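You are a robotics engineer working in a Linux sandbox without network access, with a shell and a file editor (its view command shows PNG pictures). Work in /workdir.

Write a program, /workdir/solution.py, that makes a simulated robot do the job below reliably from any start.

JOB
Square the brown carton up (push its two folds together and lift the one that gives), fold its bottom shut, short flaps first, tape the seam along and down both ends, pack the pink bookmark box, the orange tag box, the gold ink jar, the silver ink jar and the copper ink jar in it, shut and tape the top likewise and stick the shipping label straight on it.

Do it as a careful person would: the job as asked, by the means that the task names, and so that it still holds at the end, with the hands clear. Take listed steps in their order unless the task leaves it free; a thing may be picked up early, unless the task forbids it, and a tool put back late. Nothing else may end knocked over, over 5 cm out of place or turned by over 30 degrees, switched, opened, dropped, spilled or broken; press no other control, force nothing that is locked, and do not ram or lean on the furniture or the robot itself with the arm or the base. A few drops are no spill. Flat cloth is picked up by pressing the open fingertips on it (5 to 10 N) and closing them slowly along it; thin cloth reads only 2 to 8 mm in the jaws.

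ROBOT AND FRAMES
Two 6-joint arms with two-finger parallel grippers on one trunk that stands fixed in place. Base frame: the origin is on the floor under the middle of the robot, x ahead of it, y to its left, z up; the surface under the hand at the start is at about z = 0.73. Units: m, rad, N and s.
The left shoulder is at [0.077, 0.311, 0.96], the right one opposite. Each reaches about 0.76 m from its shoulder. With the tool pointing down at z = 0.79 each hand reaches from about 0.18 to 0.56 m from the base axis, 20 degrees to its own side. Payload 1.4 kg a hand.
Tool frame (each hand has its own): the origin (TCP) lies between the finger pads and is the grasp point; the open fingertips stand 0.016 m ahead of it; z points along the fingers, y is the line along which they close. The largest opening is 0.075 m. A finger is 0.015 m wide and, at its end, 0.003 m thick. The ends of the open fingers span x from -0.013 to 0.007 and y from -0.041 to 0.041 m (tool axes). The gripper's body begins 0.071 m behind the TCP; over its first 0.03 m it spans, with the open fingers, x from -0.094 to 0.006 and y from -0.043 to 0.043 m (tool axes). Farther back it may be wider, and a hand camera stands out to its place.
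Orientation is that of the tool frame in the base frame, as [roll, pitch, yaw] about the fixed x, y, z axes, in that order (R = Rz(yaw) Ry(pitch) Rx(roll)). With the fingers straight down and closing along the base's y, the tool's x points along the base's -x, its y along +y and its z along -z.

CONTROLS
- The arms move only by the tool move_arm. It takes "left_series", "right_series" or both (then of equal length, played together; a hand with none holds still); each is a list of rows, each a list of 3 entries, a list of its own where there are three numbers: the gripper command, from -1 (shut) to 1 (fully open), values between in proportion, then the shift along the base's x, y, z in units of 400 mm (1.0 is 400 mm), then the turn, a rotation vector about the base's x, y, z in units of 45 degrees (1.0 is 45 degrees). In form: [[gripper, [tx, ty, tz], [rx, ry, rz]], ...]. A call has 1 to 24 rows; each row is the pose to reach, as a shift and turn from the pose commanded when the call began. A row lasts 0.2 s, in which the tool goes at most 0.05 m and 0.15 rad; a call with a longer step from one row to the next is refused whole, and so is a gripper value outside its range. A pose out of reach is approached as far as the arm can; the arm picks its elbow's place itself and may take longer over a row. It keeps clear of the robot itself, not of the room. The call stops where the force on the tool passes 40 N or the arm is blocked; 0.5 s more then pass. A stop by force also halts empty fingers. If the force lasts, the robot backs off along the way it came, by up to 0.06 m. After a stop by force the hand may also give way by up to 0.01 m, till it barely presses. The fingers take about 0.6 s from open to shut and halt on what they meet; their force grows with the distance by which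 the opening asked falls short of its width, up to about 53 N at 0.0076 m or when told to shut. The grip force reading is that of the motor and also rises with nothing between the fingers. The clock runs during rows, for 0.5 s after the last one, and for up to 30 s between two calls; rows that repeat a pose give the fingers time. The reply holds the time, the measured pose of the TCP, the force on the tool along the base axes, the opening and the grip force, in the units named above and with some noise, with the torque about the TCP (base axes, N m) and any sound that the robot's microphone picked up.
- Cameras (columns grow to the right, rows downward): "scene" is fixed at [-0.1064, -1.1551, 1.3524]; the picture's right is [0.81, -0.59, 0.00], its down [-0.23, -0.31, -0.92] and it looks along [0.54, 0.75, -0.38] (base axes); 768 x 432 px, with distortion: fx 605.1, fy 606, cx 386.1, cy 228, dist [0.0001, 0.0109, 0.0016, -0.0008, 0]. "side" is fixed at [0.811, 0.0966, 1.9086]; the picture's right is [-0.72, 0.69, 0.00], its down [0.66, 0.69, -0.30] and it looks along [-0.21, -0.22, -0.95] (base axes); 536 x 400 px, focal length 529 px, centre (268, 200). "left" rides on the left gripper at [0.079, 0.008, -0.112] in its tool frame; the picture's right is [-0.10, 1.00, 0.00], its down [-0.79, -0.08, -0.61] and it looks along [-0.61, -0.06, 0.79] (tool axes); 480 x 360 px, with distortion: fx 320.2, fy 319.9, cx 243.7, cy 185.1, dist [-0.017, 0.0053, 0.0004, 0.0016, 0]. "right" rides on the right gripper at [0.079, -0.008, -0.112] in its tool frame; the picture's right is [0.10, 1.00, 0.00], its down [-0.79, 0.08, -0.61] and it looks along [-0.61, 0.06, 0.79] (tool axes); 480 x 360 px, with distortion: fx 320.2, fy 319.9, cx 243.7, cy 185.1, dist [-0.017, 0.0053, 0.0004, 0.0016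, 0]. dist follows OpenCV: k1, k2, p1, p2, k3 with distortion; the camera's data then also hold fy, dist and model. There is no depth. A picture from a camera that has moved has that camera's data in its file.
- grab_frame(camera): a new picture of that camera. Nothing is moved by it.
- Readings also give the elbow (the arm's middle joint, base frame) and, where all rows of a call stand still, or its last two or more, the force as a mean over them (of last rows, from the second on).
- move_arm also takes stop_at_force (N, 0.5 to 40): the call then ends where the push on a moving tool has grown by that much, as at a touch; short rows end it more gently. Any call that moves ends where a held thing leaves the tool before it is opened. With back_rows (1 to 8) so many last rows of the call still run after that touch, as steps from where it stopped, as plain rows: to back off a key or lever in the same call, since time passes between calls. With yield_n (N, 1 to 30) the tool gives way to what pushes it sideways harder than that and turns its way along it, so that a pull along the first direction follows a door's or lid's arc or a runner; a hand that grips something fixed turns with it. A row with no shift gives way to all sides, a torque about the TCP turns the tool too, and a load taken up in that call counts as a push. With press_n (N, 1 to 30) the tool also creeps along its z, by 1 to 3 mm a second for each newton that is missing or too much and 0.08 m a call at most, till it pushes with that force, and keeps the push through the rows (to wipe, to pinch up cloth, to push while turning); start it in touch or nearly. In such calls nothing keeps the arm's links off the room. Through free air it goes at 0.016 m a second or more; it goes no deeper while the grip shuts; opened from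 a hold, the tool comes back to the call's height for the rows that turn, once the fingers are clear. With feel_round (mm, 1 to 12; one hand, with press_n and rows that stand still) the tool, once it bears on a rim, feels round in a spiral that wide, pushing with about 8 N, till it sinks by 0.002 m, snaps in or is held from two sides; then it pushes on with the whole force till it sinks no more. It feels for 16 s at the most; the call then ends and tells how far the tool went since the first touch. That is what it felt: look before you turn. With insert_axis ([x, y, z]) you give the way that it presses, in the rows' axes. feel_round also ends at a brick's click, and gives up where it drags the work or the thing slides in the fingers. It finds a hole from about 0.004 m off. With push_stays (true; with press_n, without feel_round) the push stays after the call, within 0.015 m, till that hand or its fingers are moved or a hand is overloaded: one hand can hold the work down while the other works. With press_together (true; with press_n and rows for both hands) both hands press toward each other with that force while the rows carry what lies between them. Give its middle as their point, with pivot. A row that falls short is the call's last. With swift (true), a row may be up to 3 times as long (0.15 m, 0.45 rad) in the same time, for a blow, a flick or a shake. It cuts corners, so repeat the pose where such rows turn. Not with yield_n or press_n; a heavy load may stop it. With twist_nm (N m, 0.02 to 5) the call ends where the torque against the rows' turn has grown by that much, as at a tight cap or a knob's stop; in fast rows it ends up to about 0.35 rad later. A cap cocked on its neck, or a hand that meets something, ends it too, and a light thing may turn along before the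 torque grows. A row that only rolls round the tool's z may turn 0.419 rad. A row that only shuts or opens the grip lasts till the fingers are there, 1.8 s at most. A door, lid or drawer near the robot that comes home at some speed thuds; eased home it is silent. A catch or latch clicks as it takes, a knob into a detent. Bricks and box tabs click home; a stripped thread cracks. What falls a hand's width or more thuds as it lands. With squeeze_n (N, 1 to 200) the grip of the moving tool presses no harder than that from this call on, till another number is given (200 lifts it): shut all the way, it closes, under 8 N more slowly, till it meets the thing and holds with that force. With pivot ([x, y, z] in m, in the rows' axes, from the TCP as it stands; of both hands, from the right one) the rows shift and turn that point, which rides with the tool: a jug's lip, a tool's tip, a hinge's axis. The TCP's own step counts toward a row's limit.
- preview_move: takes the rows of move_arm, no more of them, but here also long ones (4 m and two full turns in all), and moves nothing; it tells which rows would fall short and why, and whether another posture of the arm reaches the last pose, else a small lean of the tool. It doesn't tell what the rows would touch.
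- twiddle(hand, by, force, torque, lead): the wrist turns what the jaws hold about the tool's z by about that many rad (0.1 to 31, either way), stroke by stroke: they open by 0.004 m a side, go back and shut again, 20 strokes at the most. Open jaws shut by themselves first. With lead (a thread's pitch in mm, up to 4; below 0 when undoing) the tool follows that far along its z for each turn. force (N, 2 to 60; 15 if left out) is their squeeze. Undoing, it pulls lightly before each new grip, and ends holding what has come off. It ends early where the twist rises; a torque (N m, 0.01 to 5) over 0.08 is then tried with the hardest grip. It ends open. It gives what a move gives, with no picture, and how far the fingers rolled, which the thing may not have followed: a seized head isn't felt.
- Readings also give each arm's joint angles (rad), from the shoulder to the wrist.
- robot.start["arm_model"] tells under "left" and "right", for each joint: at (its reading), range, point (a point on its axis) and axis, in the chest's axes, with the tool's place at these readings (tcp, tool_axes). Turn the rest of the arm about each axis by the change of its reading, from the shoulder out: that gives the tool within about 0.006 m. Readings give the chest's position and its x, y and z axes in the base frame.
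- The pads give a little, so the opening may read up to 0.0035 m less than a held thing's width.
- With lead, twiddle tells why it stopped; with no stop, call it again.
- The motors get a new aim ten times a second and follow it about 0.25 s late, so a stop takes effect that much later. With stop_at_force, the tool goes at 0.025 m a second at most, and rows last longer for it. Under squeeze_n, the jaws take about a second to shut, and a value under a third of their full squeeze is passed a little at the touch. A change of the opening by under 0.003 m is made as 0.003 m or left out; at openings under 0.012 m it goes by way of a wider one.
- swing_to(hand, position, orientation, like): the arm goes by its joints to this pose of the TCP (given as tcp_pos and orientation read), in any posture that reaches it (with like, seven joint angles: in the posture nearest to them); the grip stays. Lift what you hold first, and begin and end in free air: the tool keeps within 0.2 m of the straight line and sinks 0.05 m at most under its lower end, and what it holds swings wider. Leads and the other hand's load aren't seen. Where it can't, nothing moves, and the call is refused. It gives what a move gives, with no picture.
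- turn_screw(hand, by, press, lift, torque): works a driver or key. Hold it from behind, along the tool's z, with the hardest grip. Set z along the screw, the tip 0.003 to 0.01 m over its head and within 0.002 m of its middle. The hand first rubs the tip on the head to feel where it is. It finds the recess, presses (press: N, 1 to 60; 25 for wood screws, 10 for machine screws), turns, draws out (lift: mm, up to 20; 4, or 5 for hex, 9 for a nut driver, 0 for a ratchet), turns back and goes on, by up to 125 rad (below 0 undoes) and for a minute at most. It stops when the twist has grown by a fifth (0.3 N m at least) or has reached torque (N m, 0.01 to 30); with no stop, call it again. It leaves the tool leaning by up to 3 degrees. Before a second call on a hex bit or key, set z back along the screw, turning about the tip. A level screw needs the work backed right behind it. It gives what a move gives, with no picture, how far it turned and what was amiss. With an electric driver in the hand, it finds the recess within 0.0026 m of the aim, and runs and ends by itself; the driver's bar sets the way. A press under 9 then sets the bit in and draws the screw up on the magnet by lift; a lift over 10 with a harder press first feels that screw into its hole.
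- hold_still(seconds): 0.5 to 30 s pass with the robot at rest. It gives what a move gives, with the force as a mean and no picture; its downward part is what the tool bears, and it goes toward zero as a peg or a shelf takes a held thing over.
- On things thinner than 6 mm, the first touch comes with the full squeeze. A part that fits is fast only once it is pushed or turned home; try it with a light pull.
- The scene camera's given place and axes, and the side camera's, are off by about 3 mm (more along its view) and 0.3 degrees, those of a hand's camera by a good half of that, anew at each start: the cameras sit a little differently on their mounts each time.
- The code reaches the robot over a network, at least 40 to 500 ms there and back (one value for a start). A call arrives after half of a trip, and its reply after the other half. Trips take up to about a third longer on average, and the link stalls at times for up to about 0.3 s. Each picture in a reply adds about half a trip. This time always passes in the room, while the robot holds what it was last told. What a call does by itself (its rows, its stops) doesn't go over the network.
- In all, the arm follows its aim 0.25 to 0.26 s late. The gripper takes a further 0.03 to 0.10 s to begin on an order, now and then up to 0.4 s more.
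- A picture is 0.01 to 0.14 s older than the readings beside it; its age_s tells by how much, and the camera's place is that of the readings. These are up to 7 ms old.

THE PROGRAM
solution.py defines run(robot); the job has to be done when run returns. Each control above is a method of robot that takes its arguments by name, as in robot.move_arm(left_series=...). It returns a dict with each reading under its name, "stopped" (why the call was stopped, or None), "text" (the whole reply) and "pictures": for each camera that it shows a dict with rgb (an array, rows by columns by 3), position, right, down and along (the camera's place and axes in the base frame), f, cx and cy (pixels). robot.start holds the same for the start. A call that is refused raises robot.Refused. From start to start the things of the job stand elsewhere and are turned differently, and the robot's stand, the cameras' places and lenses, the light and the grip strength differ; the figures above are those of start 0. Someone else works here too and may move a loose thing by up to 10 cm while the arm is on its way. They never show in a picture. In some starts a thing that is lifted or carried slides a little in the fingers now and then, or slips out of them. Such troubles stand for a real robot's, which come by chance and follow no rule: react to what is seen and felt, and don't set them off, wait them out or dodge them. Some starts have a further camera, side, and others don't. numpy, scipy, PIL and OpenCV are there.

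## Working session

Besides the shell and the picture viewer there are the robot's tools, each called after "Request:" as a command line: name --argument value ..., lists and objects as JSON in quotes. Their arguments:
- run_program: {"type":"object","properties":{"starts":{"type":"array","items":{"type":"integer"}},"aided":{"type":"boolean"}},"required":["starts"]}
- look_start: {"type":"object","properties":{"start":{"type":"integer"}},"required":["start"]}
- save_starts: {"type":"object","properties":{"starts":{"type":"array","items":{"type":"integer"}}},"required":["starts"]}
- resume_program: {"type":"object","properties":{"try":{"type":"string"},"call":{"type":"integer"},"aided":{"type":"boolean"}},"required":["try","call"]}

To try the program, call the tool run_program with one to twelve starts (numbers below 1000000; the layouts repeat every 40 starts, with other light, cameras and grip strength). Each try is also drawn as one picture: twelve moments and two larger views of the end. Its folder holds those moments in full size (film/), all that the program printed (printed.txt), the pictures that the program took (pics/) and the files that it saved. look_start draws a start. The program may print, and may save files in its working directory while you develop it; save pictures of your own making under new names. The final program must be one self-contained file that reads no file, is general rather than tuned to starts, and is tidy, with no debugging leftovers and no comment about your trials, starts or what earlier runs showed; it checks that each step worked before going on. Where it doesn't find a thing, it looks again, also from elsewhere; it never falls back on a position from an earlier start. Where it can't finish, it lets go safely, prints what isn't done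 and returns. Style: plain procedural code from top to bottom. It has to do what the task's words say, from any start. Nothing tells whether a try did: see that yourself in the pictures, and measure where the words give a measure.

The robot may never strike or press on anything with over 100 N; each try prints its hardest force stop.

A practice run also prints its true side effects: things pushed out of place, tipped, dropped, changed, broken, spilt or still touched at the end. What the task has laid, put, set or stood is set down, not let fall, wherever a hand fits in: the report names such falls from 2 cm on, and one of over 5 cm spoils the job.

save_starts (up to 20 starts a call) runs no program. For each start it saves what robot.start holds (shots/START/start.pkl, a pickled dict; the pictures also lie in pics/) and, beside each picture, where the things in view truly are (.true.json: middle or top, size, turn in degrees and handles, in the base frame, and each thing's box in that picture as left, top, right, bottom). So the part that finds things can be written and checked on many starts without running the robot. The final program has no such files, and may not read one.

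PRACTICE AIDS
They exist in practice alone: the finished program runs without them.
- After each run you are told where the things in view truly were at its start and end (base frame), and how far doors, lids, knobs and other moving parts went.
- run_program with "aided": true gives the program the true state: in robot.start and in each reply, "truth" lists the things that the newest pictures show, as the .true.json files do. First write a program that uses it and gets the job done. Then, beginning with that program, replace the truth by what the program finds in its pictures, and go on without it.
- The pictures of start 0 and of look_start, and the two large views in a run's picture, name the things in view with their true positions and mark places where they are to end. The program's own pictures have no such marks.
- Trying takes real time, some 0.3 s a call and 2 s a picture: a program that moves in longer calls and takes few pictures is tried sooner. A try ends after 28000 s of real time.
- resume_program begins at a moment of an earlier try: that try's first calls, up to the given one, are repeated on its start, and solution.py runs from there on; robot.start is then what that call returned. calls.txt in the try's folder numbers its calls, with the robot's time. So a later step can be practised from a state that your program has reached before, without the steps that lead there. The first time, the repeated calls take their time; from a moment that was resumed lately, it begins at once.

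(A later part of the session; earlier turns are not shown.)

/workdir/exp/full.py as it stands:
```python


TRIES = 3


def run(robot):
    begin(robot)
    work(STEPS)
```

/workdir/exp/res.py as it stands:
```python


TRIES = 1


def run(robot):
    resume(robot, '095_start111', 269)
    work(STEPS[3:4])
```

```bash
cd /workdir && ls && wc -l src/*.py *.py exp/common.py exp/full.py && cat m.sh r.sh
```

```text
__pycache__
cl.sh
exp
last.sh
lg.sh
m.sh
mk.sh
mv.sh
old
pics
r.sh
runs
sees.sh
shots
solution.py
sq.sh
src
start0
tools
v
   583 src/base.py
    69 src/carton.py
    74 src/dbg.py
   193 src/flaps.py
   191 src/gun.py
    96 src/label.py
    74 src/main.py
   180 src/pack.py
   225 src/see.py
   221 src/square.py
   141 src/survey.py
   234 src/things.py
   108 src/turn.py
  2450 solution.py
    53 exp/common.py
     8 exp/full.py
  4900 total
#!/bin/bash
cd /workdir; ./mk.sh src/base.py src/dbg.py src/carton.py exp/common.py $(for f in see things survey square turn flaps gun pack label main; do [ -f src/$f.py ] && echo src/$f.py; done) exp/$1.py
#!/bin/bash
# r.sh run n first last : builds a program that resumes there with these steps
cd /workdir; cat > exp/res.py <<E


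TRIES = ${5:-2}


def run(robot):
    resume(robot, '$1', $2)
    work(STEPS[$3:$4])
E
./m.sh res
```

```bash
cd /workdir && cat src/base.py
```

```text
import numpy as np
import cv2
from scipy.ndimage import map_coordinates
from scipy.optimize import least_squares
from scipy.spatial.transform import Rotation

S = {}
HANDS = ('left', 'right')
OTHER = {'left': 'right', 'right': 'left'}
EX, EY, EZ = np.eye(3)
TABLE = 0.73
LOW = np.array([-2.58, -1.535, 0.035, -1.535, -1.535, -2.059])
HIGH = np.array([2.58, 2.059, 3.05, 1.535, 1.535, 2.059])
DRAG = np.radians([0.42, 1.0, 1.0, 1.0, 1.1, 0.85])
STIFF = np.array([80.0, 80.0, 80.0, 10.0, 10.0, 10.0])
TIP = np.array([0.001, 0.0, 0.016])
TIP_CORNERS = np.array([[x, y, 0.016] for x in (-0.004, 0.007) for y in (-0.002, 0.002)])


class Trouble(Exception):
    pass


# ---------------------------------------------------------------- geometry

def vec(*a):
    return np.array(a, float)


def unit(v):
    v = np.asarray(v, float)
    return v / np.linalg.norm(v)


def heading(deg):
    return vec(np.cos(np.radians(deg)), np.sin(np.radians(deg)), 0)


def bearing(v):
    return np.degrees(np.arctan2(v[1], v[0]))


def wrap(deg, period=360):
    return (deg + period / 2) % period - period / 2


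def from_rotvec(v):
    a = np.sqrt(v[0] * v[0] + v[1] * v[1] + v[2] * v[2])
    if a < 1e-12:
        return np.eye(3)
    K = np.array([[0, -v[2], v[1]], [v[2], 0, -v[0]], [-v[1], v[0], 0]]) / a
    return np.eye(3) + np.sin(a) * K + (1 - np.cos(a)) * K @ K


def rot(axis, deg):
    return from_rotvec(unit(axis) * np.radians(deg))


def turns(axis, a):
    """Rotations about base axis number axis, for an array of angles."""
    M, i, j = np.zeros(np.shape(a) + (3, 3)), (axis + 1) % 3, (axis + 2) % 3
    M[..., axis, axis] = 1
    M[..., i, i] = M[..., j, j] = np.cos(a)
    M[..., j, i], M[..., i, j] = np.sin(a), -np.sin(a)
    return M


def rotvec(R):
    return Rotation.from_matrix(R).as_rotvec()


def cross(a, b):
    return vec(a[1] * b[2] - a[2] * b[1], a[2] * b[0] - a[0] * b[2], a[0] * b[1] - a[1] * b[0])


def frame(z, x):
    z = unit(z)
    x = unit(np.asarray(x, float) - z * np.dot(x, z))
    return np.stack([x, cross(z, x), z], 1)


def between(a, b, t):
    return a[0] + (b[0] - a[0]) * t, from_rotvec(rotvec(b[1] @ a[1].T) * t) @ a[1]


def shifted(a, by):
    return a[0] + by, a[1]


def within(outer, inner):
    return outer[0] + outer[1] @ inner[0], outer[1] @ inner[1]


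def tip_at(p, R, tip=TIP):
    return np.asarray(p, float) - R @ tip, R


def touching(p, R, into):
    """The tool pose whose shut fingertips just meet a surface at p, pressing along into."""
    ahead = ((TIP_CORNERS - TIP) @ (into @ R)[..., None]).max(-2)
    return p - ahead * into - R @ TIP, R


# ---------------------------------------------------------------- the arms' model

def shoulder(hand):
    return vec(0.06, 0.3 if hand == 'left' else -0.3, 0.96)


def links(hand, q):
    """Elbow, wrist and tool pose of the nominal arm at these joint angles."""
    turn, upper, lower = turns(2, q[..., 0]), q[..., 1, None], q[..., 1, None] + q[..., 2, None] - 0.2402
    ahead = turn[..., 0]
    elbow = shoulder(hand) + (0.02 + 0.264 * np.sin(upper)) * ahead + 0.264 * np.cos(upper) * EZ
    wrist = elbow + 0.2522 * (np.sin(lower) * ahead + np.cos(lower) * EZ)
    link = turn @ turns(1, q[..., 1] + q[..., 2] + q[..., 3] - np.pi / 2)
    R = (link @ turns(2, q[..., 4]) @ turns(0, q[..., 5]))[..., ::-1] * vec(-1, 1, 1)
    return elbow, wrist, wrist + 0.074 * link[..., 0] + 0.1663 * R[..., 2] + 0.044 * R[..., 0], R


def forward(hand, q):
    return links(hand, q)[2:]


def inverse(hand, p, R):
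    """The joint angles of the nominal arm for a tool pose; the elbow comes out beyond straight where it is too far."""
    x, z = R[..., 0], R[..., 2]
    w = p - 0.1663 * z - 0.044 * x - shoulder(hand)
    q1 = np.arctan2(w[..., 1], w[..., 0])
    turn = turns(2, q1)
    q5 = np.arcsin(np.clip((z * turn[..., 1]).sum(-1), -1, 1))
    pitch = (np.arctan2(-z[..., 2], (z * turn[..., 0]).sum(-1)) + 2) % (2 * np.pi) - 2
    link = turn @ turns(1, pitch) @ turns(2, q5)
    q6 = np.arctan2((x * link[..., 1]).sum(-1), -(x * link[..., 2]).sum(-1))
    r, h = np.hypot(w[..., 0], w[..., 1]) - 0.02 - 0.074 * np.cos(pitch), w[..., 2] + 0.074 * np.sin(pitch)
    c = (r * r + h * h - 0.264 ** 2 - 0.2522 ** 2) / (2 * 0.264 * 0.2522)
    bend = np.where(c < 1, np.arccos(np.clip(c, -1, 1)), 1 - c)
    q2 = np.arctan2(r, h) - np.arctan2(0.2522 * np.sin(bend), 0.264 + 0.2522 * np.cos(bend))
    q3 = bend + 0.2402
    return np.stack([q1, q2, q3, pitch - (q2 + q3 - np.pi / 2), q5, q6], -1)


def true_pose(hand, q, fault=None):
    """Where the tool really is at these joint readings, given the arm's joint offsets and the shift and tilt of its base."""
    fault = S['fault'][hand] if fault is None else fault
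    p, R = forward(hand, q + fault[:6])
    B = from_rotvec(vec(fault[9], fault[10], 0))
    return shoulder(hand) + (p - shoulder(hand)) @ B.T + fault[6:9], B @ R


def joints(hand, p, R):
    """The joint readings that bring the tool to a true pose."""
    fault = S['fault'][hand]
    B = from_rotvec(vec(-fault[9], -fault[10], 0))
    return inverse(hand, shoulder(hand) + (p - fault[6:9] - shoulder(hand)) @ B.T, B @ R) - fault[:6]


def strain(hand, q, force, point):
    """How far the soft joints must be led for a point of the tool to push with this force."""
    p, R = forward(hand, q + np.vstack([np.zeros(6), np.eye(6) * 1e-4]))
    tips = p + R @ point
    return (tips[1:] - tips[0]) @ force / 1e-4 / STIFF


def lead(hand, at, force, point=TIP):
    """How far the tool's aim must lie beyond a pose for a point of it to push with this force."""
    q = joints(hand, *at)
    return np.linalg.norm(forward(hand, q + strain(hand, q, force, point))[0] - forward(hand, q)[0])


def slack(q):
    """How far the joints stay from their ends (rad); below 0 they are out of range."""
    return np.minimum(np.minimum(q - LOW, HIGH - q).min(-1), q[..., 2] - 0.45)


def room(hand, p, R):
    return slack(joints(hand, p, R))


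def read_pose(hand, reply=None):
    r = reply or S['last']
    return vec(*r[hand + '_tcp_pos']), Rotation.from_euler('xyz', r[hand + '_orientation']).as_matrix()


def read_joints(hand):
    return inverse(hand, *read_pose(hand))


def pose(hand):
    return true_pose(hand, read_joints(hand))


def goal(hand):
    return true_pose(hand, S['want'][hand])


def tip(hand):
    p, R = pose(hand)
    return p + R @ S['point'][hand]


def lag(hand):
    p, R = goal(hand)
    return np.linalg.norm(tip(hand) - p - R @ S['point'][hand])


def width(hand):
    return S['last'][hand + '_gripper_width']


# ---------------------------------------------------------------- moving

def begin(robot):
    S.update(robot=robot, last=robot.start, things={}, at={}, maybe=[], taken={}, packed=[], heard='', cast={}, nudge={}, fixed=[name for name in robot.start['pictures'] if name not in HANDS])
    for key in ('aim', 'want'):
        S[key] = {h: read_joints(h) for h in HANDS}
    for key, n in (('fault', 11), ('way', 6), ('trim', 6), ('push', 3), ('load', 4), ('held', (0, 4))):
        S[key] = {h: np.zeros(n) for h in HANDS}
    S['grip'] = {h: 1.0 for h in HANDS}
    S['point'] = {h: TIP for h in HANDS}


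def steps(a, b, step, turn):
    return max(1, int(np.ceil(max(np.linalg.norm(b[0] - a[0]) / step, np.linalg.norm(rotvec(b[1] @ a[1].T)) / turn))))


def play(plan, **options):
    """Runs equally long lists of (joint angles, push) for one hand or both, leading each joint by its friction and load."""
    aims = {}
    for h, path in plan.items():
        if min(slack(q) for q, _ in path) < min(0.02, slack(S['want'][h]) - 0.03):
            raise Trouble('a pose is out of the %s arm\'s reach' % h)
    for h, path in plan.items():
        aims[h] = [forward(h, S['aim'][h])]
        for q, push in path:
            S['way'][h] = np.clip(S['way'][h] + (q - S['want'][h]) / 0.005, -1, 1)
            S['trim'][h] = S['trim'][h] * np.exp(-np.abs(q - S['want'][h]).max() / 0.6)
            more = DRAG * S['way'][h] + S['trim'][h]
            more += strain(h, q, push, S['point'][h]) + strain(h, q, S['load'][h][3] * EZ, S['load'][h][:3])
            aims[h].append(forward(h, np.clip(q + more, np.maximum(LOW + 0.01, vec(-9, -9, 0.3, -9, -9, -9)), HIGH - 0.01)))
            S['want'][h], S['push'][h] = q, push
    rows = []
    for i in range(len(path)):
        n = max(steps(a[i], a[i + 1], 0.049, 0.147) for a in aims.values())
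        rows += [{h: between(a[i], a[i + 1], (k + 1) / n) for h, a in aims.items()} for k in range(n)]
    for i in range(0, len(rows), 24):
        series = {}
        for h in plan:
            p0, R0 = forward(h, S['aim'][h])
            series[h + '_series'] = [[float(S['grip'][h]), ((row[h][0] - p0) / 0.4).tolist(), (rotvec(row[h][1] @ R0.T) / (np.pi / 4)).tolist()]
                                     for row in rows[i:i + 24]]
            S['aim'][h] = inverse(h, *rows[i:i + 24][-1][h])
        reply = S['last'] = S['robot'].move_arm(**series, **options)
        trace(reply, plan)
        S['heard'] += str(reply.get('heard'))
        if reply['stopped'] or 'out of reach' in reply['text']:
            take_stock(plan, reply['stopped'])
            return False
    return True


def take_stock(moved, stopped):
    """After a call has ended early. A stop takes the lead off both arms, so the one that stood by has to press anew."""
    for hand in HANDS:
        q = read_joints(hand)
        if stopped:
            S['aim'][hand] = q
        elif hand in moved:
            S['aim'][hand] = q + DRAG * np.sign(S['aim'][hand] - q)
        if hand in moved:
            S['want'][hand] = q
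            for key in ('way', 'trim', 'push'):
                S[key][hand] = S[key][hand] * 0
    for hand in HANDS:
        if stopped and S['push'][hand].any():
            stay(hand)
    S['last']['stopped'] = stopped


def move(step=0.03, turn=0.12, rest=1, options=None, **ways):
    """Moves one hand or both along straight lines through lists of (place, axes) or (place, axes, push); two lists go together."""
    count, plan = max(len(w) for w in ways.values()), {h: [] for h in ways}
    for h, way in ways.items():
        way = [goal(h) + (S['push'][h],)] + list(way) + [way[-1]] * (count - len(way))
        for i in range(count):
            way[i + 1] = (tuple(way[i + 1]) + way[i][2:])[:3]
        ways[h] = way
    for i in range(count):
        n = max(max(steps(w[i], w[i + 1], step, turn), int(np.ceil(np.linalg.norm(w[i + 1][2] - w[i][2]) / 2))) for w in ways.values())
        for h, w in ways.items():
            plan[h] += [(joints(h, *between(w[i], w[i + 1], t)), w[i][2] + (w[i + 1][2] - w[i][2]) * t) for t in np.arange(1, n + 1) / n]
    return play({h: path + path[-1:] * rest for h, path in plan.items()}, **(options or {}))


def go(hand, *poses, **kw):
    return move(**{hand: poses}, **kw)


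def must(done, what):
    if not done:
        raise Trouble(what)


def push(**forces):
    return move(**{h: [goal(h) + (f,)] for h, f in forces.items()})


def press(hand, at, force):
    """Presses down at a pose with as much of a force as the soft arm gives without taking itself for blocked."""
    force = min(force, force * 0.075 / (lead(hand, at, -force * EZ, S['point'][hand]) + 1e-9))
    must(any(go(hand, at + (-share * force * EZ,), step=0.01) for share in (1, 0.7)), 'the %s hand cannot press there' % hand)


def stay(*hands, rows=2, **options):
    return play({h: [(S['want'][h], S['push'][h])] * rows for h in hands}, **options)


def settle(*hands, tol=0.0015, tries=3):
    """Leads the joints of hands in free air on till they stand where they are wanted."""
    for _ in range(tries):
        off = [h for h in hands if lag(h) > tol]
        if not off:
            return
        for h in off:
            miss = S['want'][h] - read_joints(h)
            miss[np.abs(miss) < 0.002] = 0
            way = S['way'][h]
            S['trim'][h] = np.clip(S['trim'][h] + 0.8 * miss * np.abs(way), -0.12, 0.12)
            S['way'][h] = np.where(miss == 0, way, np.sign(miss) * np.where(way * miss > 0, 1, 0.7))
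        stay(*off)


def open_to(hand, opening):
    """Sets the opening that the fingers take with the next move."""
    S['grip'][hand] = np.clip(opening / 0.0375 - 1, -1, 1)


def grip(hand, opening, rows=3, **options):
    open_to(hand, opening)
    stay(hand, rows=rows, **options)
    return width(hand)


# ---------------------------------------------------------------- planning

def box(middle, axes, half):
    return np.asarray(middle, float), axes, np.asarray(half, float)


def obstacles(*but):
    """The table, the robot's trunk and the known things as boxes, without those named."""
    fixed = [box([0.7, 0, TABLE - 0.2], np.eye(3), [0.55, 2, 0.2]), box([-0.12, 0, 0.59], np.eye(3), [0.3, 0.42, 0.3]),
             box([-0.19, 0, 0.9], np.eye(3), [0.3, 0.35, 0.1])]
    return fixed + [b for name, boxes in S['things'].items() if name not in but for b in boxes]


def hand_shape(hand, opening=None):
    """Balls that cover a hand and what it holds: tool x, y, z, radius and the gap that each should keep."""
    half = ((S['grip'][hand] + 1) * 0.0375 if opening is None else opening) / 2
    balls = []
    for d in np.arange(0.012, 0.088, 0.005):
        thick = 0.002 + 0.176 * d + 0.18 * max(0, d - 0.025)
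        balls += [[x, y, 0.016 - d, 0, 0.13 * d] for x in (0.007, -0.004 - 0.9 * d) for y in (-half - thick, half + thick)]
    balls += [[0.002 - 0.45 * d, side * (half + 0.36 * d - 0.012), 0.016 - d, 0.01, 0.008] for d in (0.05, 0.072) for side in (-1, 1)]
    balls += [[x, y, -0.086, 0.016, 0.012] for x in (-0.08, -0.056, -0.032, -0.008) for y in (-0.03, 0, 0.03)]
    balls += [[0.079, 0, -0.115, 0.02, 0.012], [0.05, 0, -0.125, 0.01, 0.012], [0.02, 0, -0.13, 0.012, 0.012]]
    balls += [[-0.044, 0, z, 0.036, 0.015] for z in (-0.125, -0.166, -0.2)]
    return np.vstack([balls, np.c_[S['held'][hand], np.full(len(S['held'][hand]), 0.012)]])


def arm_balls(hand, q, shape):
    """The middles of the balls of a hand and its arm at joint readings q, with their radii and gaps."""
    p, R = true_pose(hand, q)
    q = q + S['fault'][hand][:6]
    elbow, wrist = links(hand, q)[:2]
    link = turns(2, q[..., 0]) @ turns(1, q[..., 1] + q[..., 2] + q[..., 3] - np.pi / 2)
    motor = [wrist + link @ vec(x, 0, z) for x, z in ((0.074, 0.052), (0.074, 0.084), (0.035, 0.03))]
    arm = np.stack(motor + [wrist + (elbow - wrist) * t for t in (0, 0.25, 0.5, 0.75, 1)] + [elbow + (shoulder(hand) - elbow) * t for t in (0.2, 0.4)], -2)
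    middles = np.concatenate([p[..., None, :] + shape[:, :3] @ R.swapaxes(-1, -2), arm], -2)
    return middles, np.r_[shape[:, 3], [0.033] * 3, [0.045] * 4, [0.06, 0.06, 0.05]], np.r_[shape[:, 4], [0.02] * 10]


def gaps(middles, boxes):
    """The distance of points from the nearest box; below 0 inside."""
    flat, best = middles.reshape(-1, 3).astype(np.float32), np.inf
    for middle, axes, half in boxes:
        d = np.abs(flat @ axes.astype(np.float32) - (middle @ axes).astype(np.float32)) - half.astype(np.float32)
        outside = np.maximum(d, 0)
        best = np.minimum(best, np.sqrt(np.einsum('ij,ij->i', outside, outside)) + np.minimum(np.maximum(np.maximum(d[:, 0], d[:, 1]), d[:, 2]), 0))
    return best.reshape(middles.shape[:-1])


def apart(middles, hand, q):
    """The distance of points from an arm that stands at q."""
    others, radii, _ = arm_balls(hand, q, hand_shape(hand))
    keep = np.r_[np.arange(0, 64, 7), np.arange(64, len(radii))]
    d = np.sqrt(np.maximum((middles ** 2).sum(-1)[..., None] - 2 * middles @ others[keep].T + (others[keep] ** 2).sum(-1), 0))
    return (d - np.maximum(radii[keep], 0.012)).min(-1)


def crowding(hand, q, other):
    """The least distance from the axis of one hand to that of the other arm; the robot stops where it falls to about 0.12."""
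    lines = []
    for h, angles in ((hand, q), (OTHER[hand], other)):
        elbow, wrist, p, R = links(h, angles)
        lines.append([np.stack([p, p + R @ vec(-0.044, 0, -0.086), p + R @ vec(-0.044, 0, -0.166)], -2)[..., None, :],
                      np.stack([elbow + (end - elbow) * t for end in (wrist, shoulder(h)) for t in np.arange(0, 0.9, 0.2)], -2)[..., None, :, :]])
    return np.minimum(*[np.linalg.norm(a[0] - b[1], axis=-1).min((-2, -1)) for a, b in (lines, lines[::-1])])


def give(hand, p, R, force):
    """About how far the soft wrist gives when the tool pushes with a force."""
    lever = p - links(hand, joints(hand, p, R))[1]
    return np.linalg.norm(np.cross(lever, force), axis=-1) * np.linalg.norm(lever, axis=-1) / STIFF[3]


def tool_axes():
    """Orientations of the tool all over the lower half of the sphere."""
    if 'axes' not in S:
        S['axes'] = np.array([rot(heading(az + 90), -tilt) @ frame(-EZ, heading(spin))
                              for tilt in range(0, 91, 10) for az in np.linspace(0, 360, int(24 * np.sin(np.radians(tilt))) + 1, endpoint=False)
                              for spin in range(0, 360, 20)])
    return S['axes']


def pose_costs(hand, p, R, boxes, other=None, opening=None, soft=()):
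    """What speaks against each of many tool poses: joints near their ends, boxes and the other arm too near.
    The fingers' ends may touch the soft boxes."""
    q = joints(hand, p, R)
    free = slack(q)
    cost, ok = np.full(len(q), np.inf), free > 0.08
    if ok.any():
        middles, radii, gap = arm_balls(hand, q[ok], hand_shape(hand, opening))
        d = gaps(middles, boxes)
        if len(soft):
            d[:, 12:] = np.minimum(d[:, 12:], gaps(middles[:, 12:], soft) + 0.003)
        wrist = np.linalg.norm((middles[:, -7] - shoulder(hand))[:, :2], axis=1)
        cost[ok] = (np.maximum(0.45 - free[ok], 0) / 0.25) ** 2 + (np.maximum(0.16 - wrist, 0) / 0.03) ** 2
        cost[ok] += (np.maximum(0.16 - np.linalg.norm(middles[:, 64:86] - shoulder(hand), axis=-1).min(-1), 0) / 0.02) ** 2
        if other is not None:
            d = np.minimum(d, apart(middles, OTHER[hand], other) - 0.01)
            cost[ok] += (np.maximum(0.16 - crowding(hand, q[ok], other), 0) / 0.01) ** 2
        clear = ((d - radii) / gap).min(-1)
        cost[ok] += (np.maximum(1.3 - clear, 0) / 0.6) ** 2 + (np.maximum(0.5 - clear, 0) / 0.12) ** 2
    return cost


def touches(at, into, **more):
    """A stage at which the shut fingertips meet a surface."""
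    return dict(poses=touching(at, tool_axes(), into), opening=0, **more)


def pinches(at, normal, opening, **more):
    """A stage at which the fingers close along a normal."""
    first = frame(cross(normal, vec(0.3, 0.2, 1)), normal)[:, [1, 0, 2]] * vec(-1, 1, 1)
    R = np.array([rot(normal, a) @ first * flip for a in range(0, 360, 5) for flip in (vec(1, 1, 1), vec(-1, -1, 1))])
    return dict(poses=(np.tile(at, (len(R), 1)), R), opening=opening, **more)


def plan(hand, stages):
    """Picks a tool pose for each stage, so that the hand keeps clear and turns little.
    A stage holds poses, opening and boxes, and perhaps soft (boxes), other (the other arm's joints),
    off (a shift that the tool must be able to make), turn (which it should follow from the stage before) and force (with which it is to push)."""
    layers = []
    for stage in stages:
        p, R = stage['poses']
        cost = (give(hand, p, R, stage.get('force', np.zeros(3))) / 0.02) ** 2
        for at in [p] + ([p + stage['off']] if 'off' in stage else []):
            cost = cost + pose_costs(hand, at, R, stage['boxes'], stage.get('other'), stage['opening'], stage.get('soft', ()))
        keep = np.argsort(cost)[:500]
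        keep = keep[cost[keep] < 60]
        if not len(keep):
            return None, np.inf
        total, came = cost[keep], None
        if layers:
            before, sofar, _ = layers[-1]
            turned = stage.get('turn', np.eye(3)) @ before[1]
            swing = np.arccos(np.clip((R[keep].reshape(-1, 9) @ turned.reshape(-1, 9).T - 1) / 2, -1, 1))
            options = sofar + (swing / 0.5) ** 2 + 0.6 * swing + 100 * (swing > 0.9)
            came, total = options.argmin(1), total + options.min(1)
        layers.append(((p[keep], R[keep]), total, came))
    k, poses = layers[-1][1].argmin(), []
    cost = layers[-1][1][k]
    for (p, R), _, came in layers[::-1]:
        poses.insert(0, (p[k], R[k]))
        k = k if came is None else came[k]
    return poses, cost


def easiest(hand, ways, boxes, opening=None):
    """Of (extra cost, list of poses), the list that the arm can follow most easily, with its cost."""
    p, R = [np.array([at[i] for _, way in ways for at in way]) for i in (0, 1)]
    costs = pose_costs(hand, p, R, boxes, None, opening).reshape(len(ways), -1).max(1) + [extra for extra, _ in ways]
    return ways[costs.argmin()][1], costs.min()


def joint_line(corners, step):
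    path = [corners[0][None]]
    for a, b in zip(corners, corners[1:]):
        n = int(np.abs(b - a).max() / step) + 1
        path.append(a + (b - a) * np.arange(1, n + 1)[:, None] / n)
    return np.vstack(path)


def travel(hand, target, roughly=False):
    """Takes a hand by its joints to a pose, on a way that keeps clear of the things and of the other arm.
    Where the robot will not go the whole way, it tries another; roughly, it is content with as far as it got."""
    for k in range(3):
        if play({hand: [(q, np.zeros(3)) for q in free_way(hand, joints(hand, *target), k)]}) or roughly:
            return
        must(not S['last']['stopped'], 'the %s arm was stopped on its way' % hand)
    raise Trouble('the %s arm does not get where it should' % hand)


def free_way(hand, q1, seed):
    """Joint angles that lead to q1 clear of everything; with seed 0, the straight way is among those tried."""
    boxes, shape = obstacles(), hand_shape(hand)
    shape = np.vstack([shape, np.r_[TIP, 0.008, 0]])

    def clearance(q):
        (middles, radii, _), other = arm_balls(hand, q, shape), S['want'][OTHER[hand]]
        return np.minimum((np.minimum(gaps(middles, boxes), apart(middles, OTHER[hand], other) - 0.01) - radii).min(-1), crowding(hand, q, other) - 0.125)

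    q0 = S['want'][hand]
    ends = np.maximum(clearance(np.array([q0, q1])), 0.004)
    ways, chance = [[q0, q1]][seed:], np.random.default_rng(seed)
    for k in range(80 * seed, 300):
        lift = [vec(0, -chance.uniform(0, 0.25 + k / 300), 0, 0, 0, 0) + chance.normal(0, 0.04 + k / 900, 6) for _ in range(2)]
        t = chance.uniform(0, 0.4, 2) * (k % 2)
        ways.append([q0, q0 + (q1 - q0) * t[0] + lift[0], q1 + (q0 - q1) * t[1] + lift[1], q1])
    best = -np.inf, None
    for way in sorted(ways, key=lambda w: np.abs(np.diff(w, axis=0)).max(1).sum()):
        q = joint_line(way, 0.04)[1:]
        if slack(q).min() < min(0.08, slack(q0), slack(q1)):
            continue
        need = np.minimum(0.03, np.minimum(ends[0] - 0.003 + 0.06 * np.abs(q - q0).max(1), ends[1] - 0.003 + 0.06 * np.abs(q - q1).max(1)))
        best = max(best, ((clearance(q) - need).min(), way), key=lambda b: b[0])
        if best[0] >= 0:
            break
    log('travel', hand, round(best[0], 3), ends.round(3))
    if best[0] < -0.02:
        raise Trouble('the %s arm finds no free way' % hand)
    return list(joint_line(best[1], 0.1)[1:]) + [q1]


def let_off(hand):
    """Notes that a hand holds nothing."""
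    S['held'][hand], S['load'][hand] = np.zeros((0, 4)), np.zeros(4)
    S['taken'].pop(hand, None)


def withdraw(hand, by):
    """Shifts the fingertips, leaning the tool as far as the arm needs to get there."""
    p, R = goal(hand)
    axis = cross(p - shoulder(hand), EZ)
    poses = [tip_at(p + R @ TIP + by, rot(axis, lean) @ R) for lean in (0, 6, -6, 12, -12, 18, 26, 34)]
    go(hand, max(poses, key=lambda pose: min(room(hand, *pose), 0.15)) + (np.zeros(3),))


def park(hand):
    way = heading(10 if hand == 'left' else -25)
    travel(hand, tip_at(shoulder(hand) + 0.33 * way + 0.03 * EZ, frame(0.5 * way - EZ, -way)))


def camera_mount(hand):
    """The hand camera's place and its axes (right, down, along) in the tool frame."""
    s = 1 if hand == 'left' else -1
    right, along = vec(-0.10 * s, 1, 0), unit(vec(-0.61, -0.06 * s, 0.79))
    right = unit(right - along * (right @ along))
    return vec(0.079, 0.008 * s, -0.112), np.stack([right, cross(along, right), along], 1)


def aim_camera(hand, target, toward, distance):
    """Brings a hand's camera to look at a target, as nearly along toward as the arm allows."""
    at, axes = camera_mount(hand)
    sight = unit(axes @ vec(0, -0.22, 1))
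    R = np.concatenate([tool_axes()] * 3)
    far = distance * np.repeat([1, 0.85, 1.2], len(tool_axes()))
    p = target - far[:, None] * (R @ sight) - R @ at
    cost = pose_costs(hand, p, R, obstacles(), S['want'][OTHER[hand]], 0.075) + 12 * (1 - R @ sight @ unit(toward)) + np.abs(far / distance - 1) * 2
    i = cost.argmin()
    log('aim', hand, cost[i].round(1), (R[i] @ sight).round(2), far[i])
    travel(hand, (p[i], R[i]), roughly=True)
```

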